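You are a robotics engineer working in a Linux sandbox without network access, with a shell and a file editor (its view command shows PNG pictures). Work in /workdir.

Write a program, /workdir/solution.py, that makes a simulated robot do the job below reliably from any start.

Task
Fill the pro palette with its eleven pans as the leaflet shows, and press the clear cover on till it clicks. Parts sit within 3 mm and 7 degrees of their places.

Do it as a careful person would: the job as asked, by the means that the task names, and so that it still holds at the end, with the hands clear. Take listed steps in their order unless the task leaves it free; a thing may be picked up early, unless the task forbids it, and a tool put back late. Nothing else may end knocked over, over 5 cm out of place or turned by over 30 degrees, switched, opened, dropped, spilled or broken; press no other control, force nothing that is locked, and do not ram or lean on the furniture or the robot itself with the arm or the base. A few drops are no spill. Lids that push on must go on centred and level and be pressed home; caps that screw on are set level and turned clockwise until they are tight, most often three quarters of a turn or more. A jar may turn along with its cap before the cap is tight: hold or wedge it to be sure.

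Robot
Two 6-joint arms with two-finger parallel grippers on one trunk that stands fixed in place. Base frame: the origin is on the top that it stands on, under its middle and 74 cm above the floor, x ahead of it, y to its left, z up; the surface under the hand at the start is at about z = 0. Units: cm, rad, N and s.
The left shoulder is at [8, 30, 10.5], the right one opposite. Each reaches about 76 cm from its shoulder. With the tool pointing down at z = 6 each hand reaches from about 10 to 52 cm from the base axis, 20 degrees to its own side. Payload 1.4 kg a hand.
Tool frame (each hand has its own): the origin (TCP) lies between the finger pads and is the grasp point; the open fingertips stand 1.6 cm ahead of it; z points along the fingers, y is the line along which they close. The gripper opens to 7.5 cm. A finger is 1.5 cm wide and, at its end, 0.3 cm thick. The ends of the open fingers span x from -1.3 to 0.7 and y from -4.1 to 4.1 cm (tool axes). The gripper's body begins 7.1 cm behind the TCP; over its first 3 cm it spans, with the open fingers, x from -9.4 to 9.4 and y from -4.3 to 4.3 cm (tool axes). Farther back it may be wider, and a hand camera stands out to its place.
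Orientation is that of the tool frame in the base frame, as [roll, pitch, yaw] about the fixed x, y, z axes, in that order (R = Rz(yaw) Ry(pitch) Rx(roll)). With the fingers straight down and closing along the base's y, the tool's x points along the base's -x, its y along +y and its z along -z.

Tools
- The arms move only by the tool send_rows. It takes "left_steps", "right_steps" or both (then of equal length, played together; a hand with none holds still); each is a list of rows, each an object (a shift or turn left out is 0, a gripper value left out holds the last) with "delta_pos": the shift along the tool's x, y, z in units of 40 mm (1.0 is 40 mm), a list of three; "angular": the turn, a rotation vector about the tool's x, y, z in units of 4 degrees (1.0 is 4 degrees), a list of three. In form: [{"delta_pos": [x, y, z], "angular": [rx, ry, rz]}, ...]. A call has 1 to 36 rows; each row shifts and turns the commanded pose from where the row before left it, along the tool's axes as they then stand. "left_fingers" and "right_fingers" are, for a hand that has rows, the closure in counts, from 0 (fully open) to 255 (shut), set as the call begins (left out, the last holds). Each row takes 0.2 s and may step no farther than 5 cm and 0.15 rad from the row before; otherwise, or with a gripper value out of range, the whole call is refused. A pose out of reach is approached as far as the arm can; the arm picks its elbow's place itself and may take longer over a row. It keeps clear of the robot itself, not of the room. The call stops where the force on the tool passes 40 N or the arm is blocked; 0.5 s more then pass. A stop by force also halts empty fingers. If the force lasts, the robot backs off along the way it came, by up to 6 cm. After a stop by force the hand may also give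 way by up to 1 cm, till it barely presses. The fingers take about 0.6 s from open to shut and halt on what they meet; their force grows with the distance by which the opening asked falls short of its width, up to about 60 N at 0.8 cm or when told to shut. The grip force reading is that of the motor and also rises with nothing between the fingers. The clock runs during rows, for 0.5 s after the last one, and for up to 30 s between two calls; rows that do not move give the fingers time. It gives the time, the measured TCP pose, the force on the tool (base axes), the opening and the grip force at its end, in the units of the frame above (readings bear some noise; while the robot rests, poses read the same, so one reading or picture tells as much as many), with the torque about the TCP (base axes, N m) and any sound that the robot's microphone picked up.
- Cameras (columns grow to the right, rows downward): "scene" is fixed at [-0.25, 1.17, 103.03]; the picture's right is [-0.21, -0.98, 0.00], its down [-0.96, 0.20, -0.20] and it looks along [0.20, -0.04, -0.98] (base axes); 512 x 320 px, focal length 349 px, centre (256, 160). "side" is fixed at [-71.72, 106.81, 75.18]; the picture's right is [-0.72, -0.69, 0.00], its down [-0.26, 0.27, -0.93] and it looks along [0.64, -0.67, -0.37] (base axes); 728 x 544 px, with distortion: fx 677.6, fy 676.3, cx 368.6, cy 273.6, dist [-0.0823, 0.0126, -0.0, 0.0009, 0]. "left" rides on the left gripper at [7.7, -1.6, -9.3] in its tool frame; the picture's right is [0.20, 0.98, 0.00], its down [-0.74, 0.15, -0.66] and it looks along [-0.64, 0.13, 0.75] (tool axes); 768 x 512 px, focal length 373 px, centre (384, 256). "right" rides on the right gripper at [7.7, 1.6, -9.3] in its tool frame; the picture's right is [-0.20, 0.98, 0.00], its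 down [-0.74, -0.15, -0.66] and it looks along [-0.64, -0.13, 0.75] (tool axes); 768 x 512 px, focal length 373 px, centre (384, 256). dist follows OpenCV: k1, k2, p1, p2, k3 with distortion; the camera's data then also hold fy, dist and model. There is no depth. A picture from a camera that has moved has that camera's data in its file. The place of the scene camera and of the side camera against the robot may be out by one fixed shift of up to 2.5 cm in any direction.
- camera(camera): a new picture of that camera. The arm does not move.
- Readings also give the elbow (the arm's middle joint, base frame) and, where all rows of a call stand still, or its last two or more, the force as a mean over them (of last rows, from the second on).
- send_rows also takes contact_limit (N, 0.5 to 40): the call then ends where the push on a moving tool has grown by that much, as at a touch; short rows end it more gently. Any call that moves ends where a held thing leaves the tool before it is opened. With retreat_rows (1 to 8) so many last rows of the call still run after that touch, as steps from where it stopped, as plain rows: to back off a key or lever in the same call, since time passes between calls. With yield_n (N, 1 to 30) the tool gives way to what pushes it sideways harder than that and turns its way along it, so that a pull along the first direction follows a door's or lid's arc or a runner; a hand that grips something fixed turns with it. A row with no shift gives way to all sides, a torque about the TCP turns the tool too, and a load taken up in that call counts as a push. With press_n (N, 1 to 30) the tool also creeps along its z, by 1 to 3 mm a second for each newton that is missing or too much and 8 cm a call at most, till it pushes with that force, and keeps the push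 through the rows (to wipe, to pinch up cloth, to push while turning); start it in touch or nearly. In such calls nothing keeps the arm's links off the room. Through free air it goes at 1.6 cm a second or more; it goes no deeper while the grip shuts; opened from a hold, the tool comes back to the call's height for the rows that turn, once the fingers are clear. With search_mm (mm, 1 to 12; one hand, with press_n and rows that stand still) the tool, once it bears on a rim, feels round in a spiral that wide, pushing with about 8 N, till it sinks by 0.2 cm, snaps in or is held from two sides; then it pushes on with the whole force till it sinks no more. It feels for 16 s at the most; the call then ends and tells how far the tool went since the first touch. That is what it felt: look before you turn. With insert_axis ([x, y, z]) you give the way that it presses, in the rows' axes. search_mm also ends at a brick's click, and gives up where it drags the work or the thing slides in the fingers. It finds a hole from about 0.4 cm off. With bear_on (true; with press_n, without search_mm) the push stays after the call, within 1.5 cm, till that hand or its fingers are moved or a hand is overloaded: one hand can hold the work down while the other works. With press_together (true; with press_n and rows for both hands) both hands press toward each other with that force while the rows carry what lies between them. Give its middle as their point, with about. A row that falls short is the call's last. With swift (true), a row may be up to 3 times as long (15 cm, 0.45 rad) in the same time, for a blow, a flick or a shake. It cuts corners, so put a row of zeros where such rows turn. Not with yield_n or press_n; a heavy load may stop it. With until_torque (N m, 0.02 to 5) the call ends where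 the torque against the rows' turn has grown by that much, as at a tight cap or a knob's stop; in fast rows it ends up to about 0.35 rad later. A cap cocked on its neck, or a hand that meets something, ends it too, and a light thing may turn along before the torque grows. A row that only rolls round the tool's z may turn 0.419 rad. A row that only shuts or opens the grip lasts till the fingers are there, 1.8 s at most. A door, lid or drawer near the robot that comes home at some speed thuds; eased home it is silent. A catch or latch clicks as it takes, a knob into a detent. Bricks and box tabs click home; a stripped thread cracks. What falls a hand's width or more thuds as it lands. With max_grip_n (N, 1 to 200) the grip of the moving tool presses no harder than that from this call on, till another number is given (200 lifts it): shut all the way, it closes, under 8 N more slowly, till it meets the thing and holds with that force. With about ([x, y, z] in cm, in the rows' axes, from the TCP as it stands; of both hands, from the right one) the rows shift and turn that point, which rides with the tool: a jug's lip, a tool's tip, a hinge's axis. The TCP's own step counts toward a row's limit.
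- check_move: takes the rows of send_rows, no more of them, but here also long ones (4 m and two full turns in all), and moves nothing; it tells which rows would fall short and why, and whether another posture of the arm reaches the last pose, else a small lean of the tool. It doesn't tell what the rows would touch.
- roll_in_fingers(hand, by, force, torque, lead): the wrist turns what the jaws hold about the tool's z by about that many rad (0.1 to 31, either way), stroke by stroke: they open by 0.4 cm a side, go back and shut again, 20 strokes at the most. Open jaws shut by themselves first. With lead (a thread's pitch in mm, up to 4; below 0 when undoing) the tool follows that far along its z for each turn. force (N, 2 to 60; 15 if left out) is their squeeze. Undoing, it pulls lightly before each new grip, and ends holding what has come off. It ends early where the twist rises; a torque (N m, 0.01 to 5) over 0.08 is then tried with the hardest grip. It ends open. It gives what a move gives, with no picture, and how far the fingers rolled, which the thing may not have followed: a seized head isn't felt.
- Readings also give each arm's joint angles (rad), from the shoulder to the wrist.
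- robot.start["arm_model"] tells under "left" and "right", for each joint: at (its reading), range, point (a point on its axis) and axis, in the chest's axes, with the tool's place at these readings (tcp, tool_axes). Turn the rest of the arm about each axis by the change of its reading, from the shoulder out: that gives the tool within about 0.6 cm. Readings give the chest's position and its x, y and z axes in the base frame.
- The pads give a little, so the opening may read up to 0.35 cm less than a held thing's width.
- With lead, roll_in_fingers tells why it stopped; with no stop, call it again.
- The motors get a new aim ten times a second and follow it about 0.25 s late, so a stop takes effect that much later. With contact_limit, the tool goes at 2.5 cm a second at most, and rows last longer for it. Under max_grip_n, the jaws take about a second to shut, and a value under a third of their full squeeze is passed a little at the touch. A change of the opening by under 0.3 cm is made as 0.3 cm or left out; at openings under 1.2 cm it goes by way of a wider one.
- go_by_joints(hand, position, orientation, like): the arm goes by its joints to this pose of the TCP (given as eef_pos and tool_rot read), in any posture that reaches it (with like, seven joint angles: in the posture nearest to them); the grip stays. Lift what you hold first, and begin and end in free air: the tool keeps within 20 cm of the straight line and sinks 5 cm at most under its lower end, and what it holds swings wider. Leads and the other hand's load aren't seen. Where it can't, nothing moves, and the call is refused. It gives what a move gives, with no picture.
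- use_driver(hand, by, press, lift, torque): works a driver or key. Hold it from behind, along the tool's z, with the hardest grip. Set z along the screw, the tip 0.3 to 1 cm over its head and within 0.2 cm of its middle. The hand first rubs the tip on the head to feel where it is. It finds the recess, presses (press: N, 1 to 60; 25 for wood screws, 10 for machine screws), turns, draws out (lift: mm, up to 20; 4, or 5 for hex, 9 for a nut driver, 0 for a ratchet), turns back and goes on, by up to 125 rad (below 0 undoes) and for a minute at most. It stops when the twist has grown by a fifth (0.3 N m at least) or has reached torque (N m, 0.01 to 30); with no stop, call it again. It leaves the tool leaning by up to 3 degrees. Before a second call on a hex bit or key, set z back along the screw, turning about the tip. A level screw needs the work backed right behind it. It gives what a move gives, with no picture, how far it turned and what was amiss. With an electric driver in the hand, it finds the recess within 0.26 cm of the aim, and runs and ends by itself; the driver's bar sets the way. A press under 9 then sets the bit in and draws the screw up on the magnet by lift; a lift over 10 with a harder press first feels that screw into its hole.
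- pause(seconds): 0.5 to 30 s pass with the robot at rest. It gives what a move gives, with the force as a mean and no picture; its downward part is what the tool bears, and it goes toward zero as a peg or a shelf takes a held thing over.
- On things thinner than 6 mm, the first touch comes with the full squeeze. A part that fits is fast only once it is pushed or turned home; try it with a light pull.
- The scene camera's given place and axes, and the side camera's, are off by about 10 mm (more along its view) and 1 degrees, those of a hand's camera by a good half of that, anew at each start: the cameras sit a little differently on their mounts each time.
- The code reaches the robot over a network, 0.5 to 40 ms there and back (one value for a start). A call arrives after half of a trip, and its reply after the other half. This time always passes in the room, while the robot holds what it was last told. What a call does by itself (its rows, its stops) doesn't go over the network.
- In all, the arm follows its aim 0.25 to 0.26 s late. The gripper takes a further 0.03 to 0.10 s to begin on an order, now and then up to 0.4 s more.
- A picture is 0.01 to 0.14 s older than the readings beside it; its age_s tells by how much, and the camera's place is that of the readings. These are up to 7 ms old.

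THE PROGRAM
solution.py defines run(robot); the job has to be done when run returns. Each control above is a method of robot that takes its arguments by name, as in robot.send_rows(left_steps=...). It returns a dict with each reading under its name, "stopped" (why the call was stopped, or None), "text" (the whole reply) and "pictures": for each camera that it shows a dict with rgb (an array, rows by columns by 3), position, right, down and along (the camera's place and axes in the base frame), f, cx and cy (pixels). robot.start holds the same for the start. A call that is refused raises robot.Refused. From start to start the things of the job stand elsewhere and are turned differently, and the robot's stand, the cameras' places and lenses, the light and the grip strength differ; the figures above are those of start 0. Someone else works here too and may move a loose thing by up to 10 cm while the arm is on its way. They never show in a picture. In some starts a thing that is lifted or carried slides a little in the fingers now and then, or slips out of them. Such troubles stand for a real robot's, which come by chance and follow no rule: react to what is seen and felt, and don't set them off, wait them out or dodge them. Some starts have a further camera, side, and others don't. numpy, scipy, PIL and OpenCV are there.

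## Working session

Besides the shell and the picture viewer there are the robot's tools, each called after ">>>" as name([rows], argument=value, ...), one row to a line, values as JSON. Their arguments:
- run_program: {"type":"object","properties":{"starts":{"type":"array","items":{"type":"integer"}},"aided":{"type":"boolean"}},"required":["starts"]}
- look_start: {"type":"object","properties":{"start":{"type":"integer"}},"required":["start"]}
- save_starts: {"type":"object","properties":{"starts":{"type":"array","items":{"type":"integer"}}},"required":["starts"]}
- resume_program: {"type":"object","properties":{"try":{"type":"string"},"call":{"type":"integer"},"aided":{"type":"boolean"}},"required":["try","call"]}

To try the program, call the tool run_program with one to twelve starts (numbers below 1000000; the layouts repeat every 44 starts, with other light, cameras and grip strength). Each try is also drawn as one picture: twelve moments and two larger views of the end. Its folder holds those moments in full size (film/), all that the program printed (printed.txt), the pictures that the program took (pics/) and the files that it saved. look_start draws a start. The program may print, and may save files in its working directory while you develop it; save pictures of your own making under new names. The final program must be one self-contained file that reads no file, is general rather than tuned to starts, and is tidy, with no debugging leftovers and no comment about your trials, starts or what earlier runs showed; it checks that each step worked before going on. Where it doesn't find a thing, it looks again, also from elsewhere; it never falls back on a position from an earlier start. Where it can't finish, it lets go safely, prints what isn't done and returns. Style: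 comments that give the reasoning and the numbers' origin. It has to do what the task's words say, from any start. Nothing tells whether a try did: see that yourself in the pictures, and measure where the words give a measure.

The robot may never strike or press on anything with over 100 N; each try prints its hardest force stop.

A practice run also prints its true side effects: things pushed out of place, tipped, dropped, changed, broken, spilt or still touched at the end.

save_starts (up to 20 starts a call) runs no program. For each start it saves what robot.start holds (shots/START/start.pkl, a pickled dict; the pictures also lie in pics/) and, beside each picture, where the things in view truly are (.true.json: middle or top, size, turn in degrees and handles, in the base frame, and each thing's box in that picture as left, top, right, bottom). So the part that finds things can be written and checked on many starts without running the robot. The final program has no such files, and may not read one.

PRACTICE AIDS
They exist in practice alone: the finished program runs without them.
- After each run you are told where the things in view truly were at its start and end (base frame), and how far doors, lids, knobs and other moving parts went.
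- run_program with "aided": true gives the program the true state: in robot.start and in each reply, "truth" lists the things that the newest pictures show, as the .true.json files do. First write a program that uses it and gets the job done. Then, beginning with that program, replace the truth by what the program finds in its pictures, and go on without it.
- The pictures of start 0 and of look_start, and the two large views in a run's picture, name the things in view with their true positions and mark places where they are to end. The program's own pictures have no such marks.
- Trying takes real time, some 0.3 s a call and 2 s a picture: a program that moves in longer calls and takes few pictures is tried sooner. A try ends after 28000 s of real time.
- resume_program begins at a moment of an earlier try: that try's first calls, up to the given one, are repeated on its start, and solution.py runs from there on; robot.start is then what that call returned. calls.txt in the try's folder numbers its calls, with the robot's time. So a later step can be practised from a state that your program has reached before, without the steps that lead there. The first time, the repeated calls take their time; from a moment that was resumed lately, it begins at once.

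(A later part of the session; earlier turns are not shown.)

```bash
cd /workdir; cat src/c_vision* src/e_find*
```

```text
# ---------------------------------------------------------------- fitting models to edges

FOCAL, CENTRE, WIDTH, HEIGHT = 373.0, np.array([383.5, 255.5]), 768, 512
GREY = np.ones(3) / 3


def project(points):
    return points[..., :2] / np.maximum(points[..., 2:], 0.5) * FOCAL + CENTRE


def sample(image, xy):
    xy = np.asarray(xy, np.float32)
    return cv2.remap(image, xy[..., 0], xy[..., 1], cv2.INTER_CUBIC, borderMode=cv2.BORDER_REPLICATE)


def chroma(colour):
    """The direction in RGB in which this colour differs from grey."""
    return unit(colour - np.mean(colour))


class Edges:
    """Points on a model's edges, with the edge's direction, the way out across it, and the mix
    of R, G and B that rises on that way out. A rise beyond `ceiling` belongs to the background;
    `play` (cm) is how far the edge may be from where the model has it."""

    def __init__(self, points, out, rises, along=None, ceiling=np.inf, play=0.0):
        self.points, self.out = points, out
        self.rises = np.broadcast_to(rises, points.shape)
        self.along = np.c_[-out[:, 1], out[:, 0], out[:, 2] * 0] if along is None else along
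        self.ceiling, self.play = np.broadcast_to(ceiling, len(points)), np.broadcast_to(play, len(points))

    def __getitem__(self, keep):
        return Edges(**{name: values[keep] for name, values in vars(self).items()})

    def __add__(self, other):
        return Edges(**{name: np.concatenate([values, getattr(other, name)]) for name, values in vars(self).items()})

    def in_picture(self, T):
        """Pixel places and outward pixel normals when the model stands at T before the camera."""
        u = project(apply(T, self.points))
        t = project(apply(T, self.points + 0.01 * self.along)) - u
        n = unit(np.c_[t[:, 1], -t[:, 0]])
        out = project(apply(T, self.points + 0.01 * self.out)) - u
        return u, n * np.sign((n * out).sum(1))[:, None]


def cover_up(mask, points, margin=3):
    """Marks in the mask what the hull of these points (camera frame) hides."""
    if (points[:, 2] > 1).all():
        hull = cv2.convexHull(np.round(project(points)).astype(np.int32))
        cv2.fillConvexPoly(mask, hull, 1)
        cv2.polylines(mask, [hull], True, 1, 2 * margin)


def visible(mask, u):
    x, y = np.round(np.clip(u, 0, [WIDTH - 1, HEIGHT - 1])).astype(int).T
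    return (x > 3) & (x < WIDTH - 4) & (y > 3) & (y < HEIGHT - 4) & (mask[y, x] == 0)


def find_edges(image, u, n, edges, reach):
    """How far along its normal the steepest rise lies from each point (px), and how steep it is."""
    s = np.arange(-reach - 1, reach + 1.01, 0.5)
    line = u[:, None] + s[None, :, None] * n[:, None]
    side = np.c_[-n[:, 1], n[:, 0]][:, None]
    profile = np.einsum("ijk,ik->ij", sum(sample(image, line + a * side) for a in (-1.2, 0, 1.2)) / 3, edges.rises)
    profile = np.minimum(profile, edges.ceiling[:, None])
    slope, s = profile[:, 2:] - profile[:, :-2], s[1:-1]
    peak = (slope[:, 1:-1] >= slope[:, :-2]) & (slope[:, 1:-1] >= slope[:, 2:])
    score = np.where(peak, slope[:, 1:-1] * np.exp(-0.5 * (s[1:-1] / reach) ** 2), 0)
    rows, i = np.arange(len(u)), score.argmax(1) + 1
    before, top, after = slope[rows, i - 1], slope[rows, i], slope[rows, i + 1]
    offset = s[i] + np.clip(0.25 * (before - after) / np.minimum(before - 2 * top + after, -1e-6), -0.5, 0.5)
    return offset, np.where(score.max(1) > 0, top, 0)


class Fit:
    """A model's pose before the camera, drawn onto the picture's edges.

    `spread` says how far the guess may be out (cm and rad, in the model's axes); `reaches` are
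    the search distances (px) of the passes. Afterwards `match` is the share of the visible edge
    points that lie on an edge, `seen` their number, and `information` the inverse covariance.
    """

    def __init__(self, image, mask, edges, guess, spread, reaches, weakest=2.0):
        self.pose, self.match, self.seen, self.information = guess, 0.0, 0, np.zeros((6, 6))
        prior = np.diag(1 / np.square(spread))
        for reach in reaches:
            u, n = edges.in_picture(self.pose)
            keep = visible(mask, u) & (apply(self.pose, edges.points)[:, 2] > 2)
            self.seen = int(keep.sum())
            if self.seen < 8:
                self.match = 0.0
                return
            points, u, n = edges.points[keep], u[keep], n[keep]
            offset, strength = find_edges(image, u, n, edges[keep], reach)
            target, found = u + offset[:, None] * n, strength > weakest
            # Edges are good to about 0.2 px, but neighbours err alike: count each as 0.6 px.
            play = edges.play[keep] * FOCAL / apply(self.pose, points)[:, 2]
            sigma = max(0.6, reach / 4) + 2 * play
            for soft in (reach / 2, reach / 4, reach / 5, reach / 5):
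                P = apply(self.pose, points)
                miss = ((project(P) - target) * n).sum(1)
                grad = FOCAL / P[:, 2:] * np.c_[n, -(n * P[:, :2]).sum(1) / P[:, 2]] @ self.pose[:3, :3]
                J = np.c_[grad, np.cross(points, grad)]
                weight = found / (1 + (miss / (soft + play)) ** 2) / sigma ** 2
                self.information = J.T @ (weight[:, None] * J)
                pull = J.T @ (weight * miss) + prior @ to_vector(inv(guess) @ self.pose)
                self.pose = self.pose @ to_pose(-np.linalg.solve(self.information + prior, pull))
            self.match = float(np.mean(found & (np.abs(miss) < 0.8 + play)))


def slide(image, mask, edges, poses, shifts, blur, cap):
    """A coarse, wide search: which of these poses, shifted, has the picture rise most across the edges."""
    soft = np.log(cv2.GaussianBlur(image, (0, 0), blur) + 10)
    gx, gy = (cv2.Sobel(soft, cv2.CV_32F, a, 1 - a) / 8 * (mask == 0)[..., None] for a in (1, 0))
    best, best_score = poses[0], -np.inf
    for T in poses:
        n = edges.in_picture(T)[1]
        u = project(apply(T, edges.points)[None] + shifts[:, None]).astype(np.float32)
        along_x, along_y = (cv2.remap(g, u[..., 0], u[..., 1], cv2.INTER_NEAREST) for g in (gx, gy))
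        rise = np.einsum("ijk,jk->ij", along_x, n[:, :1] * edges.rises) + np.einsum("ijk,jk->ij", along_y, n[:, 1:] * edges.rises)
        score = np.clip(rise, -cap, cap).mean(1)
        if score.max() > best_score:
            best, best_score = frame(p=shifts[score.argmax()]) @ T, score.max()
    return best


# ---------------------------------------------------------------- the fingers in the picture
# Corners of one finger as (x, outward from its pad, z) in the tool frame, triangulated from both
# hand cameras: the tip's three, then two up the edge that faces the camera, two up the far edge.
FINGER = np.array([[0.495, 0.001, 1.385], [0.565, 0.268, 1.422], [-0.541, 0, 1.37],
                   [0.575, 0.753, -1.336], [0.59, 1.859, -4.0], [-1.873, 0.008, -0.1], [-3.779, 0.14, -2.2]])
TIP = 1.4


def nominal_mount(hand):
    """The hand camera in the tool frame, as the robot's description gives it."""
    s = SIDE[hand]
    along = unit([-0.643, 0.133 * s, 0.754])
    right = np.array([0.2035 * s, 0.979, 0])
    right = unit(right - along * (right @ along))
    return frame(np.array([right, np.cross(along, right), along]).T, [7.73, -1.59 * s, -9.32])


def finger_edges(gap):
    """The outline of the open, dark fingers against a lighter ground."""
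    points, along, out = [], [], []
    for s in (1, -1):
        corner = FINGER * [1, s, 1] + [0, s * gap / 2, 0]
        for a, b, count, start, end, way in ((0, 1, 2, 0.3, 0.7, (0, 0, 1)), (1, 3, 10, 0.1, 0.93, (0, s, 0)),
                                             (3, 4, 12, 0.07, 1, (0, s, 0)), (0, 2, 5, 0.2, 0.85, (0, -s, 0)),
                                             (2, 5, 8, 0.12, 1, (0, -s, 0)), (5, 6, 8, 0, 1, (0, -s, 0))):
            points.append(corner[a] + np.linspace(start, end, count)[:, None] * (corner[b] - corner[a]))
            along += [corner[b] - corner[a]] * count
            out += [way] * count
    return Edges(np.vstack(points), np.array(out, float), GREY, np.array(along))


def finger_mask(mount, gap):
    """What the fingers and the gripper's body hide."""
    mask = np.zeros((HEIGHT, WIDTH), np.uint8)
    tip = np.vstack([FINGER[[0, 1, 2, 3, 5]], [[0.6, 0, -1.4], [-0.55, 0.27, 1.4], [-2.9, 0.75, -1.3]]])
    root = np.vstack([FINGER[[3, 4, 5, 6]], [[0.6, 0, -1.4], [0.7, 0, -6.5], [0.7, 2.6, -5.6], [-8.2, 0, -7]]])
    for s, part in itertools.product((1, -1), (tip, root)):
        cover_up(mask, apply(inv(mount), part * [1, s, 1] + [0, s * gap / 2, 0]))
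    mask[430:] = 1
    return mask


def prepare(rgb):
    return cv2.GaussianBlur(np.asarray(rgb, np.float32), (0, 0), 0.6)


def fit_mount(hand, image, gap):
    """The tool's pose before its camera, from the open fingers' outline."""
    edges, free = finger_edges(gap), np.zeros((HEIGHT, WIDTH), np.uint8)
    shifts = grid(span(1.75, 0.125), span(1.75, 0.125), span(2.2, 0.2))
    guess = slide(image, free, edges, [inv(nominal_mount(hand))], shifts, 2.5, 0.06)
    return Fit(image, free, edges, guess, [0.5, 0.5, 0.5, 0.008, 0.008, 0.008], (10, 6, 3, 2, 2), 6)


# ---------------------------------------------------------------- finding things

class View:
    """A hand-camera picture, white-balanced on the grey fingers, with the readings that go with it."""

    def __init__(self, arm, rgb):
        self.hand, self.calibration, self.q, self.slack = arm.hand, arm.calibration, arm.q, arm.slack
        self.mask = finger_mask(self.calibration.mount(self.hand), arm.gap)
        image = prepare(rgb)
        white = image[:400][cv2.erode(self.mask, np.ones((25, 25), np.uint8))[:400] > 0].mean(0)
        self.image = image * (white.mean() / white)
        self.light = np.percentile(self.image[self.mask == 0].mean(1), 85)

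    @property
    def camera(self):
        q = self.q + self.calibration.error(self.hand, self.q, self.slack)
        return forward(self.hand, q) @ self.calibration.mount(self.hand)

    def linear(self):
        """Blur mixes light, not pixel values: at this gamma a colour's edge shows where it truly is."""
        return 200 * (np.maximum(self.image, 0) / 200) ** 1.6

    def on_plane(self, pixels, z):
        """Where the rays through these pixels meet a level plane (far off if they miss it)."""
        camera = self.camera
        rays = np.c_[(pixels - CENTRE) / FOCAL, np.ones(len(pixels))] @ camera[:3, :3].T
        return camera[:3, 3] + rays * (z - camera[2, 3]) / np.minimum(rays[:, 2:], -0.01)

    def scan(self, evidence, points, weights, places, yaws):
        """For a model stood at each yaw and place on the table, the evidence at its points."""
        back = inv(self.camera)
        evidence = (evidence * (self.mask == 0)).astype(np.float32)
        origins = apply(back, np.c_[places, np.zeros(len(places))]).astype(np.float32)
        scores = []
        for yaw in yaws:
            P = origins[:, None] + (points @ (back[:3, :3] @ rz(yaw)).T).astype(np.float32)
            u = np.where(P[..., 2:] > 2, project(P), -9).astype(np.float32)
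            scores.append(cv2.remap(evidence, u[..., 0], u[..., 1], cv2.INTER_NEAREST) @ weights)
        return np.array(scores)


def workplace(step):
    """Places on the table that an arm can reach (60 cm from its axis, with the hand tilted out)."""
    places = grid(np.arange(-6, 64, step), span(72, step))
    reach = np.min([np.linalg.norm(places - shoulder(hand)[:2], axis=1) for hand in SIDE], 0)
    return places[(reach < 60) & (reach > 8)]


def best_places(scores, places, yaws, count):
    """The best (score, place, yaw) of a scan, clearly apart from each other."""
    scores, best = scores.copy(), []
    for _ in range(count):
        i, j = np.unravel_index(scores.argmax(), scores.shape)
        best.append((scores[i, j], places[j], yaws[i]))
        scores[np.ix_(np.abs(wrap(yaws - yaws[i], np.pi)) < 0.4, np.linalg.norm(places - places[j], axis=1) < 4)] = -np.inf
    return best


def spread_of(fit):
    """How well the picture alone fixes a fit's place (cm)."""
    return np.sqrt(np.trace(np.linalg.inv(fit.information + np.diag([1e-2] * 3 + [1e2] * 3))[:3, :3]))


def palette_edges(pans, eye):
    """The palette's outline as seen from `eye` (its frame), its empty wells and its seated pans."""
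    rims = [(INSERT_HALF, 0, 0.4), (CASE_HALF, -CASE_EDGE, 0.5), (CASE_HALF, BOARD_TOP - PALETTE_TOP, 2.2)]
    rims = [Edges(*rectangle(*half, z, 20, corner), GREY) for half, z, corner in rims]
    # On each side only the rim that stands out farthest, seen from there, meets the light board.
    outermost = np.argmax([((rim.points - eye) * rim.out).sum(1) / (eye[2] - rim.points[:, 2]) for rim in rims], 0)
    edges = rims[0][outermost == 0] + rims[1][outermost == 1] + rims[2][outermost == 2]
    for pan in pans:
        if pan.seated:
            points, out = pan.inlay()
            edges += Edges(apply(pan.seat, points), out, -chroma(pan.colour), ceiling=0, play=WELL_PLAY)
        else:
            points, out = pan.outline(WELL_PLAY, SEAT_DEPTH - PAN_HEIGHT)
            edges += Edges(apply(pan.seat, points), out, GREY)
    return edges


def fit_palette(view, pans, guess, mask, reaches):
    edges = palette_edges(pans, inv(guess)[:3, 3])
    behind_pans = np.zeros_like(mask)
    for pan in pans:
        if pan.seated:
            cover_up(behind_pans, apply(guess @ pan.seat, pan.hull(0.1)))
    edges = edges[visible(behind_pans, edges.in_picture(guess)[0]) | (edges.points[:, 2] > 0)]
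    return Fit(view.image, mask, edges, guess, [1, 1, 1, 0.06, 0.06, 0.06], reaches, view.light / 100)


def refit_palette(view, pans, guess, mask):
    """The palette's fit from a guess that may be 3 cm and 8 degrees out."""
    edges = palette_edges(pans, inv(guess)[:3, 3])[::3]
    turned = [guess @ frame(rz(yaw)) for yaw in span(8, 2) * DEG]
    guess = slide(view.image, mask, edges, turned, grid(span(3, 0.25), span(3, 0.25), span(2.4, 1.2)), 2, 0.04)
    return fit_palette(view, pans, guess, mask, (10, 7, 5, 3, 2, 2))


def find_palette(view, pans):
    """A dark oblong with a light surround, proved by its wells. Returns its fit, or None."""
    dark = np.clip((0.62 - cv2.GaussianBlur(view.image[..., 0], (0, 0), 3) / view.light) / 0.15, -1, 1)
    inside = np.c_[grid(span(5.4, 1.8), span(8.4, 2.1)), np.full(63, PALETTE_TOP)]
    around = rectangle(CASE_HALF[0] + 2.2, CASE_HALF[1] + 2.2, BOARD_TOP + 1, 12, 0.5)[0]
    weights = np.r_[np.full(len(inside), 0.6 / len(inside)), np.full(len(around), -0.4 / len(around))]
    places, yaws = workplace(1.5), np.arange(-90, 90, 10) * DEG
    for score, place, yaw in best_places(view.scan(dark, np.vstack([inside, around]), weights, places, yaws), places, yaws, 2):
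        for turn in (0, np.pi) if score > 0.45 else ():
            fit = refit_palette(view, pans, inv(view.camera) @ frame(rz(yaw + turn), (*place, PALETTE_TOP)), view.mask)
            if fit.match > 0.68 and fit.seen > 200:
                return fit
    return None


def find_leaflet(views):
    """The leaflet's pose, from its pattern of dark pictures in all these views; or None."""
    left, up = grid(span(27, 1.5), np.arange(1.5, 26, 1.5)).T
    printed = sum(dark * (left > a) * (left < b) * (up > c) * (up < d) for a, b, c, d, dark in LEAFLET_PRINT)
    points, weights = on_leaflet(left, up), (printed - printed.mean()) / np.sum((printed - printed.mean()) ** 2)
    darkness = []
    for view in views:
        grey = cv2.GaussianBlur(view.image.mean(2), (0, 0), 3)
        darkness.append(np.clip(1 - grey / np.maximum(cv2.dilate(grey, np.ones((91, 91), np.uint8)), 1), 0, 0.6) - 0.15)
    places, yaws = grid(np.arange(36, 62, 1.5), span(48, 1.5)), span(12, 6) * DEG
    for step in (0.4, None):
        scores = sum(view.scan(dark, points, weights, places, yaws) for view, dark in zip(views, darkness))
        score, place, yaw = best_places(scores, places, yaws, 1)[0]
        if step:
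            places, yaws = place + grid(span(2, step), span(2, step)), yaw + span(4.5, 1.5) * DEG
    return frame(rz(yaw), (*place, 0)), score


def fit_cover(view, guess, spread, reaches):
    """Fits both edges of the gold band; the clear body itself hardly shows."""
    inner = np.array(CASE_HALF) - BAND_WIDTH
    edges = Edges(*rectangle(*CASE_HALF, 0, 30, 0.5), -chroma(GOLD)) + Edges(*rectangle(*inner, 0, 30, 0.5), chroma(GOLD))
    return Fit(view.image, view.mask, edges, guess, spread, reaches, view.light / 120)


def find_cover(view, places, height):
    """A thin gold frame at about this height. Returns its fit, or None."""
    gold = (view.image @ chroma(GOLD).astype(np.float32)) / (view.image.mean(2) + 20)
    band = np.clip(cv2.morphologyEx(cv2.GaussianBlur(gold, (0, 0), 1), cv2.MORPH_TOPHAT, np.ones((23, 23), np.uint8)) / 0.09 - 0.4, 0, 1)
    points = rectangle(*CASE_HALF, height, 16, 0.5)[0]
    weights, yaws = np.full(len(points), 1 / len(points)), np.arange(-90, 90, 6) * DEG
    wide, narrow = (cv2.GaussianBlur(cv2.dilate(band, np.ones((k, k), np.uint8)), (0, 0), k / 4) - 0.3 for k in (19, 7))
    best = None
    for score, place, yaw in best_places(view.scan(wide, points, weights, places, yaws), places, yaws, 4):
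        if score < 0.12:
            break
        near, turns = place + grid(span(1.6, 0.2), span(1.6, 0.2)), yaw + span(6, 1.5) * DEG
        _, place, yaw = best_places(view.scan(narrow, points, weights, near, turns), near, turns, 1)[0]
        guess = inv(view.camera) @ frame(rz(yaw), (*place, height))
        fit = fit_cover(view, guess, [1, 1, 0.6, 0.06, 0.06, 0.08], (16, 12, 8, 5, 3, 2, 2))
        if fit.match > 0.65 and fit.seen > 100 and spread_of(fit) < 0.5:
            if best is None or fit.match ** 2 * fit.seen > best.match ** 2 * best.seen:
                best = fit
    return best


def tint(colour):
    """A colour's hue and saturation as a point in a plane, whatever its brightness."""
    r, g, b = colour / max(np.mean(colour), 1)
    return np.array([r - (g + b) / 2, 0.866 * (g - b)])


def tint_error(pan, colour):
    """Under 1 for the pan's own colour: hue holds to a few degrees and saturation to a tenth."""
    own = tint(pan.colour)
    return np.linalg.norm(tint(colour) - own) / (0.06 + 0.24 * np.linalg.norm(own))


def fit_pan(view, pan, guess, shift_by, lift_by, tilt_by, reaches, held=False):
    """Fits the edge between a pan's colour and its metal rim."""
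    spread = [shift_by, shift_by, lift_by, tilt_by, tilt_by, 1e-3 if pan.is_round else 0.3]
    weakest = 0.6 + 0.025 * np.linalg.norm(pan.colour - pan.colour.mean())
    edges = Edges(*pan.inlay(held), -chroma(pan.colour), ceiling=0)
    fit = Fit(view.linear, view.mask, edges, guess, spread, reaches, weakest)
    inner = project(apply(fit.pose, pan.outline(-0.7)[0]))
    colours = sample(view.image, inner[None])[0][visible(view.mask, inner)]
    lit = colours[np.argsort(-colours.sum(1))[:len(colours) // (3 if held else 1)]]  # the fingers' shade drains the colour
    if len(colours) < 10 or fit.seen < 16 or tint_error(pan, np.median(lit, 0)) > 1:
        fit.match = 0.0
    return fit


def even_patches(view):
    """The outline and colour of each patch of even colour, at three tolerances."""
    soft = cv2.GaussianBlur(view.image, (0, 0), 0.9)
    slope = np.hypot(cv2.Sobel(soft, cv2.CV_32F, 1, 0), cv2.Sobel(soft, cv2.CV_32F, 0, 1)).max(2) / 8 / view.light
    for limit in (0.018, 0.009, 0.04):
        even = cv2.morphologyEx(((slope < limit) & (view.mask == 0)).astype(np.uint8), cv2.MORPH_OPEN, np.ones((2, 2), np.uint8))
        _, labels, boxes, _ = cv2.connectedComponentsWithStats(even, connectivity=4)
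        for label, (x, y, w, h, area) in enumerate(boxes):
            if label and 20 < area < 60000 and area > 0.25 * w * h:
                patch = labels[y:y + h, x:x + w] == label
                outline = cv2.convexHull(cv2.findNonZero(patch.astype(np.uint8)))[:, 0] + [x, y]
                yield outline, np.median(soft[y:y + h, x:x + w][patch], 0)


def find_pans(view, pans, ground, hidden):
    """Each of these pans that shows in the view, with its fit.

    ground(point) is the height of what a pan would lie on there; hidden(eye, point) rules out
    places behind the leaflet, whose print shows pans too.
    """
    camera, found = view.camera, {}
    for outline, colour in even_patches(view):
        for pan in pans:
            if tint_error(pan, colour) > 1 or (pan in found and found[pan].match > 0.9):
                continue
            middle = view.on_plane(outline, BOARD_TOP + PAN_HEIGHT).mean(0)
            top = ground(middle) + PAN_HEIGHT
            (x, y), size, angle = cv2.minAreaRect(view.on_plane(outline, top)[:, :2].astype(np.float32))
            middle = np.array([x, y, top])
            distance = np.linalg.norm(middle - camera[:3, 3])
            # The patch lacks the blurred border, some 3 px wide.
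            scale = (np.sort(size) + 6 * distance / FOCAL) / (2 * np.array(pan.half))
            if distance > 60 or scale[0] < 0.45 or scale[1] < 0.6 or scale.max() > 1.8 or hidden(camera[:3, 3], middle):
                continue
            guess = inv(camera) @ frame(rz((angle + 90 * (size[0] > size[1])) * DEG), middle)
            fit = fit_lying_pan(view, pan, guess)
            if fit.match > max(0.72, found[pan].match if pan in found else 0):
                found[pan] = fit
    return found


def fit_lying_pan(view, pan, guess):
    """Most pans lie flat, but one may lean on the board's edge or on the rim of a well."""
    reach = int(np.clip(0.45 * FOCAL / guess[2, 3], 4, 12))
    reaches = (reach, reach, (reach + 2) // 2, 2, 2)
    flat = fit_pan(view, pan, guess, 1, 0.4, 0.015, reaches)
    free = fit_pan(view, pan, flat.pose, 1, 0.5, 0.3, reaches[2:])
    if flat.match > 0.85 and (free.match < flat.match - 0.1 or tilt_of(view.camera @ free.pose) < 5 * DEG):
        return flat
    for way in np.arange(4) * np.pi / 2 if free.match < 0.9 else ():
        leaning = guess @ to_pose([0, 0, 0, 0.45 * np.cos(way), 0.45 * np.sin(way), 0])
        free = max(free, fit_pan(view, pan, leaning, 1, 0.5, 0.3, reaches), key=lambda fit: fit.match)
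    return free if tilt_of(view.camera @ free.pose) < 55 * DEG else flat
```

```bash
cd /workdir; cat src/f_plan* src/g_scene*
```

```text
# ---------------------------------------------------------------- keeping clear of things
# An arm and what it holds are a set of balls (x, y, z, radius), sized from the tool's description
# and the side camera's picture. Everything else is a block with rounded upright edges.

TRAVEL_HEIGHT = 5.2  # of fingertips and held things: 1 cm over the cover's handle, the highest thing that lies about
PLATE_EDGE = 39.5    # how far the arms' plates reach to each side
WORK_HALF = 58       # the table is free for this far to each side of the palette
LEAFLET_MARGIN = 0.7  # its place is known to about that


@functools.cache
def hand_balls(hand, gap):
    slices = ((1.3, 0.15, 0.17, (0.42, 0, -0.42)), (0.95, 0.18, 0.2, (0.4, -0.15, -0.7)), (0.6, 0.21, 0.22, (0.37, -0.35, -1.05)),
              (-0.4, 0.3, 0.32, (0.3, -0.8, -1.9)), (-1.5, 0.42, 0.45, (0.2, -1.3, -2.8)),
              (-3.2, 0.8, 0.85, (-0.1, -2.1, -4.1)), (-5.3, 1.2, 1.3, (-0.6, -3.3, -6)))
    fingers = [[x, s * (y + gap / 2), z, radius] for s in (1, -1) for z, y, radius, xs in slices for x in xs]
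    body = [[x, y, -8, 1.9] for x in (-7.8, -4.4, -1) for y in (-3.2, 0, 3.2)] + [[-4.4, 0, z, 3.3] for z in (-11, -14, -17)]
    camera = [[8.3, -1.6 * SIDE[hand], -10, 2.1], [4.5, -SIDE[hand], -11, 1.3], [1, 0, -12, 1.3]]
    return np.array(fingers + body + camera)


def tool_balls(hand, gap, held=None, hold=None):
    balls = hand_balls(hand, round(gap, 1))
    if held is None:
        return balls
    points = apply(hold, held.hull())
    return np.vstack([balls, np.c_[points, np.full(len(points), 0.01)]])


def arm_balls(hand, joints, in_tool):
    """The balls of the hand and forearm, and those of the upper arm."""
    tool, p, axes = chain(hand, joints)
    wrist = [[*(p[4] + SIDE[hand] * d * axes[4]), 3.8] for d in (4, 7)] + [[*p[3], 3.6], [*(p[3] + p[4]) / 2, 3.3]]
    forearm = [[*(p[3] + t * (p[2] - p[3]) + [0, 0, 3 * t]), 3.6 + t] for t in (0.2, 0.4, 0.6, 0.8, 1)]
    upper = [[*(p[1] + t * (p[2] - p[1])), 3.6] for t in (0, 0.15, 0.3, 0.45, 0.6, 0.75)]
    return np.vstack([np.c_[apply(tool, in_tool[:, :3]), in_tool[:, 3]], wrist, forearm]), np.array(upper)


def block(top, half, height, radius=0.0, margin=0.0):
    """An obstacle that hangs `height` under the pose `top`; `margin` is to be kept from it."""
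    return inv(top @ shift(z=-height / 2)), np.array([half[0] - radius, half[1] - radius, height / 2, radius, margin])


def blocks_of(part, margin=0.0):
    blocks = [block(part.pose, part.half, part.height, part.half[0] * part.is_round, margin)]
    if part.is_cover:
        blocks.append(block(part.pose @ shift(z=HANDLE_HEIGHT), HANDLE_HALF, HANDLE_HEIGHT, 0, margin))
    return blocks


def floor(height):
    return block(shift(z=height), (300, 300), 50)


def robot_blocks():
    """The scene camera's post (foot, collar and leaning pole) and the arms' plates and pedestals."""
    blocks = [block(shift(z=5), (5.2, 5.2), 5, 5.2, 0.4), block(shift(z=10), (3.8, 3.8), 5, 3.8, 1),
              block(shift(z=8) @ frame(ry(-0.32)) @ shift(z=45), (2.2, 2.2), 45, 2.2, 1)]
    for hand in SIDE:
        x, y, _ = shoulder(hand)
        blocks += [block(shift(x, y, 12), (4, 4), 12, 4, 1.2), block(shift(x - 1, y, 0.8), (4, PLATE_EDGE - abs(y)), 0.8)]
    return blocks


def distances(points, blocks):
    """From each point to each block, less the block's margin."""
    poses, sizes = (np.array(column) for column in zip(*blocks))
    out = np.abs(np.einsum("bij,pj->pbi", poses[:, :3, :3], points) + poses[:, :3, 3]) - sizes[:, :3]
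    level_, upright = out[..., :2], out[..., 2]
    level_ = np.linalg.norm(np.maximum(level_, 0), axis=2) + np.minimum(level_.max(2), 0) - sizes[:, 3]
    return np.hypot(np.maximum(level_, 0), np.maximum(upright, 0)) + np.minimum(np.maximum(level_, upright), 0) - sizes[:, 4]


class Room:
    """What one arm, with these balls in its tool frame, has to keep clear of."""

    def __init__(self, arm, in_tool, blocks, other_arm):
        self.arm, self.in_tool, self.blocks, self.other_arm = arm, in_tool, blocks, other_arm

    def clearance(self, joints):
        balls, upper = arm_balls(self.arm.hand, joints, self.in_tool)
        between = lambda a, b: (np.linalg.norm(a[:, None, :3] - b[:, :3], axis=2) - a[:, 3:] - b[:, 3]).min()
        return min((distances(balls[:, :3], self.blocks) - balls[:, 3:]).min(),
                   between(balls[:len(self.in_tool)], upper) - 1, between(np.vstack([balls, upper]), self.other_arm) - 2)

    def leg(self, a, b):
        """A way that is straight in the joints, but with the tool's height changing evenly."""
        hand = self.arm.hand
        start, end = forward(hand, a), forward(hand, b)
        count = int(max(np.linalg.norm(jacobian(hand, q, T[:3, 3])[:3] @ (b - a)) for q, T in ((a, start), (b, end))) / 2.6)
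        count, path = max(count, int(np.abs(b - a).max() / 0.09), pieces(start, end, 2.6, 0.09)), []
        for t in np.arange(1, count) / count:
            T = forward(hand, a + t * (b - a))
            T[2, 3] = start[2, 3] + t * (end[2, 3] - start[2, 3])
            joints = self.arm.solve(T, 0.0)
            path.append(a + t * (b - a) if joints is None else joints)
        return path + [b]

    def route(self, goal):
        """The shortest clear way from where the arm is, by up to three of some handy poses; or None."""
        hand, nodes = self.arm.hand, [self.arm.joints, goal]
        for end in nodes[:2]:
            T, swing = forward(hand, end), -SIDE[hand] * end[0]
            poses = [shift(z=rise) @ T for rise in (2, 6)]
            for radius, z, roll in itertools.product((22, 31), (9, 13), {0, *(round(SIDE[hand] * q[5], 1) for q in nodes[:2])}):
                poses.append(around(hand, swing, radius, z, roll))
            nodes += [joints for joints in map(self.arm.solve, poses) if joints is not None]
        # The arm cuts corners by up to 1 cm; less is accepted only where an end itself has less.
        room = [min(self.clearance(joints), 1.0) for joints in nodes]
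        length = np.linalg.norm((np.array(nodes)[:, None] - np.array(nodes)) * [3, 3, 3, 1, 1, 0.6], axis=2) + 0.1

        @functools.cache
        def clear(i, j):
            path = self.leg(nodes[i], nodes[j])
            return path if all(self.clearance(joints) > min(room[i], room[j]) - 0.2 for joints in path) else None

        roomy = [i for i in range(2, len(nodes)) if room[i] >= min(max(room[:2]), 0.6)]
        ways = [list(zip((0, *via), (*via, 1))) for count in range(4) for via in itertools.permutations(roomy, count)]
        for way in sorted(ways, key=lambda way: sum(length[leg] for leg in way)):
            if all(clear(*leg) for leg in way):
                return [joints for leg in way for joints in clear(*leg) + [nodes[leg[1]]]]
        return None


def around(hand, swing, radius, z, roll=0.0, pitch=0.0):
    """A tool pose given round the arm's own axis."""
    x, y, _ = shoulder(hand)
    return frame(pointing_down(swing + roll, pitch), (x + radius * np.cos(swing), y + radius * np.sin(swing), z))


def radius_of(hand, T):
    return np.linalg.norm(T[:2, 3] - shoulder(hand)[:2])


# ---------------------------------------------------------------- ways to grip a part

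class Grip:
    """`hold` is the part's pose in the tool frame, `width` what lies between the pads, `gap` their
    opening on the way down; `cost` is what speaks against this grip."""

    def __init__(self, yaw, pitch, tip_height, width, spare, cost):
        # Pitched, a corner of the fingertip (0.55 cm from its middle) reaches lowest.
        tip = frame(pointing_down(yaw, pitch), (0, 0, tip_height + 0.55 * abs(np.sin(pitch))))
        self.hold = inv(tip @ shift(z=-TIP))
        self.yaw, self.pitch, self.width, self.gap, self.cost = yaw, pitch, width, min(width + 2 * spare, FULL_GAP), cost


def grips_of(part):
    if part.is_cover:  # by the handle, best lengthwise, as the pads then leave it least play
        return [Grip(k * np.pi / 2, pitch * DEG, 0.3, 2 * HANDLE_HALF[1 - k % 2], 0.9, k % 2 + abs(pitch) / 10)
                for k in range(4) for pitch in (0, 10, -10, 20)]
    # A seated pan stands out by 0.8 cm: the fingertips may reach down 0.65 cm of that.
    yaws = np.arange(24) * np.pi / 12 if part.is_round else np.arange(4) * np.pi / 2
    return [Grip(yaw, pitch * DEG, -depth, 2 * part.half[1 - round(yaw / (np.pi / 2)) % 2], spare, cost + (pitch / 20) ** 2)
            for yaw in yaws for pitch in (0, 8, -8, 15, -15, 22, -22, 29, 36, 43)
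            for depth, spare, cost in ((0.65, 0.8, 0), (0.65, 0.4, 0.5), (0.45, 0.25, 2))]


# ---------------------------------------------------------------- what is known of the table

class Scene:
    """Where everything was last seen, and what that means for the arms."""

    def __init__(self, calibration):
        self.calibration = calibration
        self.pans = make_pans()
        self.cover = Part("cover", GOLD, CASE_HALF, COVER_HEIGHT, (0, 0))
        self.leaflet, self.leaflet_margin = None, LEAFLET_MARGIN
        # A wall may stand right beside an arm's plate. This much (cm to each side) is known to be free.
        self.free = {hand: PLATE_EDGE for hand in SIDE}

    @property
    def parts(self):
        return self.pans + [self.cover]

    @property
    def has_palette(self):
        return self.calibration.palette_guess is not None

    def seat_of(self, part):
        return self.calibration.palette @ part.seat

    def tall_blocks(self):
        blocks = robot_blocks()
        for hand, s in SIDE.items():
            free = max(self.free[hand], s * self.calibration.palette[1, 3] + WORK_HALF if self.has_palette else 0)
            blocks.append(block(shift(0, s * (free + 50), 100), (150, 50), 150))
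        if self.leaflet is None:  # till it is found, nothing goes farther ahead than the fingers stood at the start
            return blocks + [block(shift(72, 0, 14), (26, 100), 14), block(shift(77, 0, 30), (26, 100), 16)]
        sheet = self.leaflet @ frame(ry(LEAFLET_LEAN)) @ shift(2, 0, LEAFLET_LENGTH)
        return blocks + [block(sheet, (2, LEAFLET_HALF), LEAFLET_LENGTH, 0, self.leaflet_margin)]

    def ground_blocks(self):
        palette = level(self.calibration.palette)
        return [floor(0), block(palette @ shift(BOARD_MIDDLE, 0, BOARD_TOP - PALETTE_TOP), BOARD_HALF, 3),
                block(palette @ shift(z=-0.05), CASE_HALF, 3),
                block(palette @ shift(z=1.4 - PALETTE_TOP), np.add(CASE_HALF, 0.9), 3)]  # its brackets, 1.4 cm high

    def part_blocks(self, but):
        for part in self.parts:
            if part.seated:
                part.pose = self.seat_of(part)
        return [b for part in self.parts if part is not but and part.pose is not None for b in blocks_of(part)]

    def ground(self, point):
        """The height of what a thing would lie on there."""
        x, y, _ = apply(inv(self.calibration.palette), point)
        if abs(x) < CASE_HALF[0] and abs(y) < CASE_HALF[1]:
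            return PALETTE_TOP
        return BOARD_TOP if abs(x - BOARD_MIDDLE) < BOARD_HALF[0] and abs(y) < BOARD_HALF[1] else 0.0

    def hidden(self, eye, points):
        """Whether the leaflet stands between the eye and a point, or the point is off the work table."""
        points = np.asarray(points)
        off_table = self.has_palette and np.abs(points[..., 1] - self.calibration.palette[1, 3]) > WORK_HALF - 5
        if self.leaflet is None:
            return off_table | (points[..., 0] > 44)
        back = inv(self.leaflet @ frame(ry(LEAFLET_LEAN)))
        eye, points = apply(back, eye), apply(back, points)
        crossing = eye + (points - eye) * (eye[0] / np.minimum(eye[0] - points[..., :1], -1e-6))
        return off_table | (points[..., 0] > 0) & (np.abs(crossing[..., 1]) < LEAFLET_HALF + 0.5)

    def sight(self, camera, mask, points):
        """How well a camera there would show each point: 1 up to 28 cm away, 0 from 55 cm on."""
        P = apply(inv(camera), points)
        shown = (P[:, 2] > 3) & visible(mask, project(P)) & ~self.hidden(camera[:3, 3], points)
        return shown * np.clip((55 - np.linalg.norm(P, axis=1)) / 27, 0, 1)

    def see_palette(self, view, mask, afresh=False):
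        """Fits the palette, if it shows, and lets the calibration learn from it."""
        calibration, state = self.calibration, (view.hand, view.q, view.slack)
        good = lambda fit: fit is not None and fit.match > 0.7 and fit.seen > 80
        fit = None
        if self.has_palette:
            guess = calibration.predict(*state)[0]
            fit = fit_palette(view, self.pans, guess, mask, (7, 4, 2, 2))
            if fit.seen > 200 and fit.match < 0.8:
                fit = max(fit, refit_palette(view, self.pans, guess, mask), key=lambda fit: fit.match)
        if afresh and not good(fit):
            fit = find_palette(view, self.pans)
        if not good(fit):
            return False
        if not self.has_palette:
            calibration.place_palette(view.camera @ fit.pose)
        if calibration.surprise(*state, fit) > 7:
            if fit.match < 0.8 or fit.seen < 200:
                return False
            calibration.loosen_palette(1.0)
        calibration.update(*state, fit)
        return True

    def see_parts(self, view, parts):
        """Notes where these parts lie, if the view shows them better than before or elsewhere."""
        camera = view.camera
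        fits = find_pans(view, [part for part in parts if not part.is_cover], self.ground, self.hidden)
        if self.cover in parts:
            fit = None
            if self.cover.pose is not None:
                fit = fit_cover(view, inv(camera) @ self.cover.pose, [1, 1, 0.6, 0.06, 0.06, 0.08], (16, 12, 8, 5, 3, 2, 2))
            if fit is None or (fit.seen > 100 and fit.match < 0.65):
                fit = find_cover(view, workplace(1.2), BOARD_TOP + COVER_HEIGHT)
            if fit is None:  # it may have fallen onto the palette
                fit = find_cover(view, self.calibration.palette[:2, 3] + grid(span(13, 1.2), span(17, 1.2)), PALETTE_TOP + COVER_HEIGHT)
            if fit is not None and fit.match > 0.65 and fit.seen > 100:
                fits[self.cover] = fit
        for part, fit in fits.items():
            pose, doubt = camera @ fit.pose, 0.02 * np.linalg.norm(fit.pose[:3, 3]) + spread_of(fit)
            moved = (part.pose is not None and np.linalg.norm((pose - part.pose)[:3, 3]) > doubt + part.doubt + 1
                     and self.sight(camera, view.mask, part.pose[None, :3, 3])[0] > 0.5)
            if doubt < part.doubt or moved:
                part.note(pose, doubt)

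    def misfit(self, part, pose):
        """How far a part at this pose is from home: sideways, upward, tilted, turned."""
        off = inv(self.seat_of(part)) @ pose
        foot = apply(off, [0, 0, -part.height])
        turn = 0.0 if part.is_round else wrap(yaw_of(off), part.symmetry[1])
        return np.hypot(foot[0], foot[1]), off[2, 3], tilt_of(off), abs(turn)

    def is_home(self, view, part):
        """Whether the view shows the part in its seat. Off it, a pan is 0.6 cm higher or leans by 6 degrees and more."""
        guess = inv(view.camera) @ self.seat_of(part)
        if part.is_cover:
            fit = fit_cover(view, guess, [0.3, 0.3, 0.3, 0.03, 0.03, 0.03], (8, 5, 3, 2, 2))
        else:
            fit = fit_pan(view, part, guess, 0.08, 0.3, 0.1, (7, 4, 2, 2))
        aside, above, tilt, turn = self.misfit(part, view.camera @ fit.pose)
        return fit.match > 0.7 and aside < 0.25 and abs(above) < 0.2 and tilt < (2 if part.is_cover else 5) * DEG and turn < 5 * DEG
```

```bash
cd /workdir; sed -n 1,290p src/h_job*
```

```text
# ---------------------------------------------------------------- the job

GRIP_FORCE = 40    # N; holds a pan against the seating push, and is well within what its metal takes
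RELAY_COST = 6     # against the other costs: putting a pan down on the way beats seating it at a stretch
RELEASE = 0.35     # each finger opens this far; 1 cm lies between neighbouring pans, and a finger takes 0.4


def strain(arm, T):
    """What speaks against working at T: far out the arm sags and sticks more, and the wrist's roll has ends."""
    joints = arm.solve(T)
    if joints is None:
        return np.inf
    radius = radius_of(arm.hand, T)
    return (max(radius - 36, 20 - radius, 0) / 8) ** 2 + 0.3 * joints[5] ** 2


class Job:
    def __init__(self, robot):
        self.robot, self.calibration = robot, Calibration()
        self.scene = Scene(self.calibration)
        self.arms = [Arm(robot, hand, self.calibration) for hand in SIDE]
        for arm, partner in zip(self.arms, self.arms[::-1]):
            arm.partner = partner
            # Where an arm stands there is no wall.
            balls = np.vstack(arm_balls(arm.hand, arm.joints, tool_balls(arm.hand, arm.gap)))
            self.scene.free[arm.hand] = max(PLATE_EDGE, np.max(SIDE[arm.hand] * balls[:, 1] + balls[:, 3]) + 1)
        self.parked = set()
        self.survey = []   # the views taken to get a first idea of the table
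        self.tried = []    # (part, arm, tool axes) of grips that didn't work out
        self.attempt = None  # and of the one under way

    # ------------------------------------------------------------ getting about

    def room(self, arm, in_tool, blocks):
        """For planning ahead: the other arm will be at rest by then."""
        other = arm.partner
        balls = arm_balls(other.hand, inverse(other.hand, self.rest_pose(other)), tool_balls(other.hand, FULL_GAP))
        return Room(arm, in_tool, self.scene.tall_blocks() + blocks, np.vstack(balls))

    def rest_pose(self, arm):
        return around(arm.hand, 0, 23, 13)

    def travel(self, arm, T, gap=None):
        """Takes the tool to T over everything that lies on the table, with the other arm out of the way."""
        if arm.partner not in self.parked:
            self.park(arm.partner)
        self.parked.discard(arm)
        self.go(arm, T, gap)

    def park(self, arm):
        self.go(arm, self.rest_pose(arm))
        self.parked.add(arm)

    def go(self, arm, T, gap=None):
        in_tool = tool_balls(arm.hand, max(arm.gap, gap or 0), arm.held, arm.hold)
        low = [floor(TRAVEL_HEIGHT - 1)] + (self.scene.part_blocks(arm.held) if self.scene.has_palette else [])
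        other = arm.partner
        room = Room(arm, in_tool, self.scene.tall_blocks() + low, np.vstack(arm_balls(other.hand, other.joints, tool_balls(other.hand, other.gap))))
        goal = arm.solve(T, 0.0)
        path = None if goal is None or room.clearance(goal) < -0.2 else room.route(goal)
        if path is None:
            raise Setback(f"there is no clear way for the {arm.hand} arm")
        arm.follow(path, gap=gap)

    def lowest(self, arm, T, hold=None, part=None):
        """The height of the fingertips or of the held part's lowest point, with the tool at T."""
        balls = tool_balls(arm.hand, 3, part, hold)
        return (apply(T, balls[:, :3])[:, 2] - balls[:, 3]).min()

    def lifted(self, arm, T, hold=None, part=None):
        """T, raised till the fingertips and the held part are at travel height, and by 2.5 cm at least."""
        return shift(z=max(TRAVEL_HEIGHT + 0.1 - self.lowest(arm, T, hold, part), 2.5)) @ T

    def rise(self, arm):
        """Straight up out of the work, first slowly."""
        start = arm.tool
        top = self.lifted(arm, start, arm.hold, arm.held)
        try:
            path = arm.straight(start, shift(z=1.2) @ start, 0.4) + arm.straight(shift(z=1.2) @ start, top, 1.2)
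        except Setback:  # at the end of its reach the shoulder can still lift the whole arm
            path = [arm.dipped(arm.joints, np.zeros(3), z) for z in np.linspace(start[2, 3], top[2, 3], 7)[1:]]
        arm.follow(path)

    def effort(self, arm, T, gap, part, top, tolerance=0.0):
        """What speaks against the way from `top` down to T; infinite if it isn't clear or in reach."""
        path = [arm.solve(T + t * (top - T)) for t in (0, 0.12, 0.3, 0.6, 1)]
        if any(joints is None for joints in path):
            return np.inf
        room = self.room(arm, tool_balls(arm.hand, gap), self.scene.ground_blocks() + self.scene.part_blocks(part))
        clearance = min(map(room.clearance, path))
        return np.inf if clearance < -tolerance else strain(arm, T) + 4 * max(0.4 - clearance, 0)

    # ------------------------------------------------------------ looking

    def look(self, arm, afresh=False):
        view = View(arm, self.robot.camera(camera=arm.hand)["pictures"][arm.hand]["rgb"])
        mask = view.mask.copy()
        if arm.held is not None:
            view.shows_hold = self.see_hold(arm, view)
            if not arm.held.is_cover:
                cover_up(mask, apply(inv(self.calibration.mount(arm.hand)) @ arm.hold, arm.held.hull(0.15)))
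        view.shows_palette = self.scene.see_palette(view, mask, afresh)
        return view

    def see_hold(self, arm, view):
        """Measures how the part sits in the fingers; it may have slid or pivoted since."""
        part, mount = arm.held, self.calibration.mount(arm.hand)

        def fit_from(hold):
            if part.is_cover:
                return fit_cover(view, inv(mount) @ hold, [0.3, 0.3, 0.3, 0.06, 0.06, 0.06], (14, 8, 5, 3, 2, 2))
            return fit_pan(view, part, inv(mount) @ hold, 0.4, 0.5, 0.12, (10, 6, 3, 2, 2), held=True)

        fit = fit_from(arm.hold)
        if fit.match < 0.85:
            pivots = (0, 0.06, -0.06, 0.15, -0.15) if part.is_cover else (0, 0.3, -0.3, 0.6, -0.6)
            guesses = [shift(x, 0, TIP + z) @ frame(ry(pivot)) @ shift(z=-TIP) @ arm.hold
                       for x in (0, 0.5, -0.5) for z in (0, 0.4, -0.4) for pivot in pivots]
            other = fit_from(mount @ max(map(fit_from, guesses), key=lambda fit: fit.match).pose)
            between_pads = abs((mount @ other.pose)[1, 3]) < 0.2 and abs((mount @ other.pose)[1, 2]) < 0.1
            if between_pads and other.match > max(0.75, fit.match + 0.08):
                fit = other
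        if fit.match > 0.6:
            arm.hold = mount @ frame(fit.pose[:3, :3], fit.pose[:3, 3] * arm.stretch)
        return fit.match > 0.6

    def loose_parts(self):
        return [part for part in self.scene.parts if not part.seated and all(part is not arm.held for arm in self.arms)]

    def lookouts(self):
        """(arm, tool pose, camera pose, mask) from which to look over the table with shut fingers."""
        found = []
        for arm in self.arms:
            mount = self.calibration.mount(arm.hand)
            mask = cv2.dilate(finger_mask(mount, 0), np.ones((41, 41), np.uint8))
            mask[:20] = mask[:, :25] = mask[:, -25:] = 1
            for inward, radius, roll, (z, pitch) in itertools.product(
                    range(-75, 80, 15), (20, 26, 33, 40), (0, 50, -50, 100, -100), ((13, 0), (15, 14), (9, -10))):
                T = around(arm.hand, -SIDE[arm.hand] * inward * DEG, radius, z, roll * DEG, pitch * DEG)
                if arm.solve(T, 0.12) is not None:
                    found.append((arm, T, T @ mount, mask))
        return found

    def look_from_best(self, worth, afresh=False):
        """Goes to the best lookout that can be reached, as worth(arm, T, camera, mask) has it, and looks."""
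        ranked = sorted(((worth(*lookout), i) for i, lookout in enumerate(self.lookouts)), reverse=True)
        tries = 0
        for value, i in ranked:
            arm, T, _, _ = self.lookouts[i]
            if value <= 0 or tries == 4:
                break
            if self.room(arm, tool_balls(arm.hand, FULL_GAP), []).clearance(inverse(arm.hand, T)) > 1.5:
                try:
                    self.travel(arm, T, gap=0)
                    return self.look(arm, afresh)
                except Setback:
                    tries += 1
        return None

    def views_round(self, centre, spread, count, earlier=(), afresh=False):
        """Yields views, each showing as much as it can of what the ones before it haven't, near `centre` first."""
        places = np.c_[workplace(2.5), np.full(len(workplace(2.5)), BOARD_TOP + PAN_HEIGHT)]
        chance = np.exp(-0.5 * (np.linalg.norm(places[:, :2] - centre[:2], axis=1) / spread) ** 2) + 1e-3
        for view in earlier:
            chance *= 1 - 0.9 * self.scene.sight(view.camera, view.mask, places)
        for _ in range(count):
            view = self.look_from_best(lambda arm, T, camera, mask: (0.7 if arm in self.parked else 1)
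                                       * chance @ self.scene.sight(camera, mask, places), afresh)
            if view is None:
                return
            chance *= 1 - 0.9 * self.scene.sight(view.camera, view.mask, places)
            yield view

    def palette_sight(self, camera, mask):
        """How well a camera there would show the palette's wells."""
        wells = np.array([self.scene.seat_of(pan)[:3, 3] for pan in self.scene.pans])
        return self.scene.sight(camera, mask, wells)

    def calibrate(self, arm, count):
        """Looks at the palette from where the filter is least sure of how it will appear."""
        def worth(other, T, camera, mask):
            sight = self.palette_sight(camera, mask) if other is arm and not any(T is S for S in used) else [0]
            if np.min(sight) == 0:
                return 0
            seen, H = self.calibration.predict(arm.hand, inverse(arm.hand, T), np.zeros(6))
            noise = np.square([0.03] * 3 + [0.002] * 3) * (np.linalg.norm(seen[:3, 3]) / 22) ** 4
            return np.linalg.slogdet(H @ self.calibration.P @ H.T / noise + np.eye(6))[1]

        used, good = [], 0
        for _ in range(count + 3):
            view = self.look_from_best(worth, afresh=True)
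            if view is None:
                break
            self.survey.append(view)
            used.append(min((T for other, T, _, _ in self.lookouts if other is arm), key=lambda T: np.linalg.norm(to_vector(inv(T) @ arm.tool) * [1, 1, 1, 9, 9, 9])))
            good += view.shows_palette
            if good == count:
                break

    def find_mounts(self):
        """Each camera's seat on its hand, from the open fingers in its picture."""
        for arm in self.arms:
            rgb = self.robot.start["pictures"][arm.hand]["rgb"]
            fit = fit_mount(arm.hand, prepare(rgb), arm.gap)
            self.calibration.mounts[arm.hand] = inv(fit.pose)
            self.survey.append(View(arm, rgb))

    def get_bearings(self):
        scene = self.scene
        self.find_mounts()
        for view in self.views_round(np.array([28.0, 0]), 20, 16, afresh=True):
            self.survey.append(view)
            if scene.has_palette:
                break
        else:
            raise Setback("the palette wasn't found")
        palette = self.calibration.palette
        for arm, count in zip(sorted(self.arms, key=lambda arm: radius_of(arm.hand, palette)), (4, 3)):
            self.calibrate(arm, count)
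        scene.leaflet = find_leaflet(self.survey)[0]
        for view in self.survey:
            scene.see_parts(view, scene.parts)
        if any(part.pose is None for part in scene.parts):
            for view in self.views_round(palette[:3, 3], 28, 16, self.survey):
                scene.see_parts(view, scene.parts)
                if all(part.pose is not None for part in scene.parts):
                    break

    def find_again(self, part, closely=False):
        """Searches for a part, first round where it last was."""
        centre = (self.calibration.palette if part.pose is None else part.pose)[:3, 3]
        spread = 28 if part.pose is None else 2 if closely else 8
        part.pose, part.doubt = None, np.inf
        for view in self.views_round(centre, spread, 14):
            self.scene.see_parts(view, self.loose_parts())
            if part.pose is not None:
                return
        raise Setback(f"the {part.name} wasn't found")

    # ------------------------------------------------------------ picking up

    def seatings(self, arm, part, hold):
        """(strain, turn) of each way to turn the part in its seat that is in reach, best first."""
        seat = self.scene.seat_of(part)
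        found = [(strain(arm, seat @ frame(rz(turn)) @ inv(hold)), turn) for turn in part.symmetry]
        return sorted(option for option in found if option[0] < np.inf)

    def best_seating(self, arm, part, hold, width):
        """(effort, turn) of the best of them that leaves the fingers room."""
        best = (np.inf, 0.0)
        for least, turn in self.seatings(arm, part, hold):
            if least >= best[0]:
                break
            T = self.scene.seat_of(part) @ frame(rz(turn)) @ inv(hold)
            best = min(best, (self.effort(arm, T, width + 2 * RELEASE, part, self.lifted(arm, T, hold, part)), turn))
        return best

    def above(self, arm, part, grip):
        """Where the way down to a grip begins: out along the part's own axis, at travel height."""
        T = part.pose @ inv(grip.hold)
        height = (self.lifted(arm, T) - T)[2, 3]
        return frame(p=part.pose[:3, 2] * height / part.pose[2, 2]) @ T

    def choose_grip(self, part):
        """(arm, grip, direct): the best way to take the part, and whether that hand can seat it as it is; or None."""
        @functools.cache
        def seat_cost(arm, kind, exact):
            grip = kinds[kind]
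            cost = self.best_seating(arm, part, grip.hold, grip.width) if exact else min(self.seatings(arm, part, grip.hold), default=[np.inf])
            return 1.5 * cost[0] + (grip.pitch / (12 * DEG)) ** 2

        options, kinds = [], {}
        for arm, grip in itertools.product(self.arms, grips_of(part)):
            T = part.pose @ inv(grip.hold)
            cost = grip.cost + 4 * sum(p is part and a is arm and np.trace(R.T @ T[:3, :3]) > 2.9 for p, a, R in self.tried)
            least = cost + strain(arm, T)
            if least < np.inf:
                kind = (grip.pitch, grip.width, round(grip.hold[2, 3], 2))
                kinds.setdefault(kind, grip)
                options.append((least + min(seat_cost(arm, kind, False), RELAY_COST), cost, arm, grip, kind))
        best = (np.inf, None)
        for least, cost, arm, grip, kind in sorted(options, key=lambda option: option[0]):
            if least >= best[0] - 0.8:
                break
            cost += self.effort(arm, part.pose @ inv(grip.hold), grip.gap, part, self.above(arm, part, grip))
            if cost < best[0]:
                onward = seat_cost(arm, kind, True)
```

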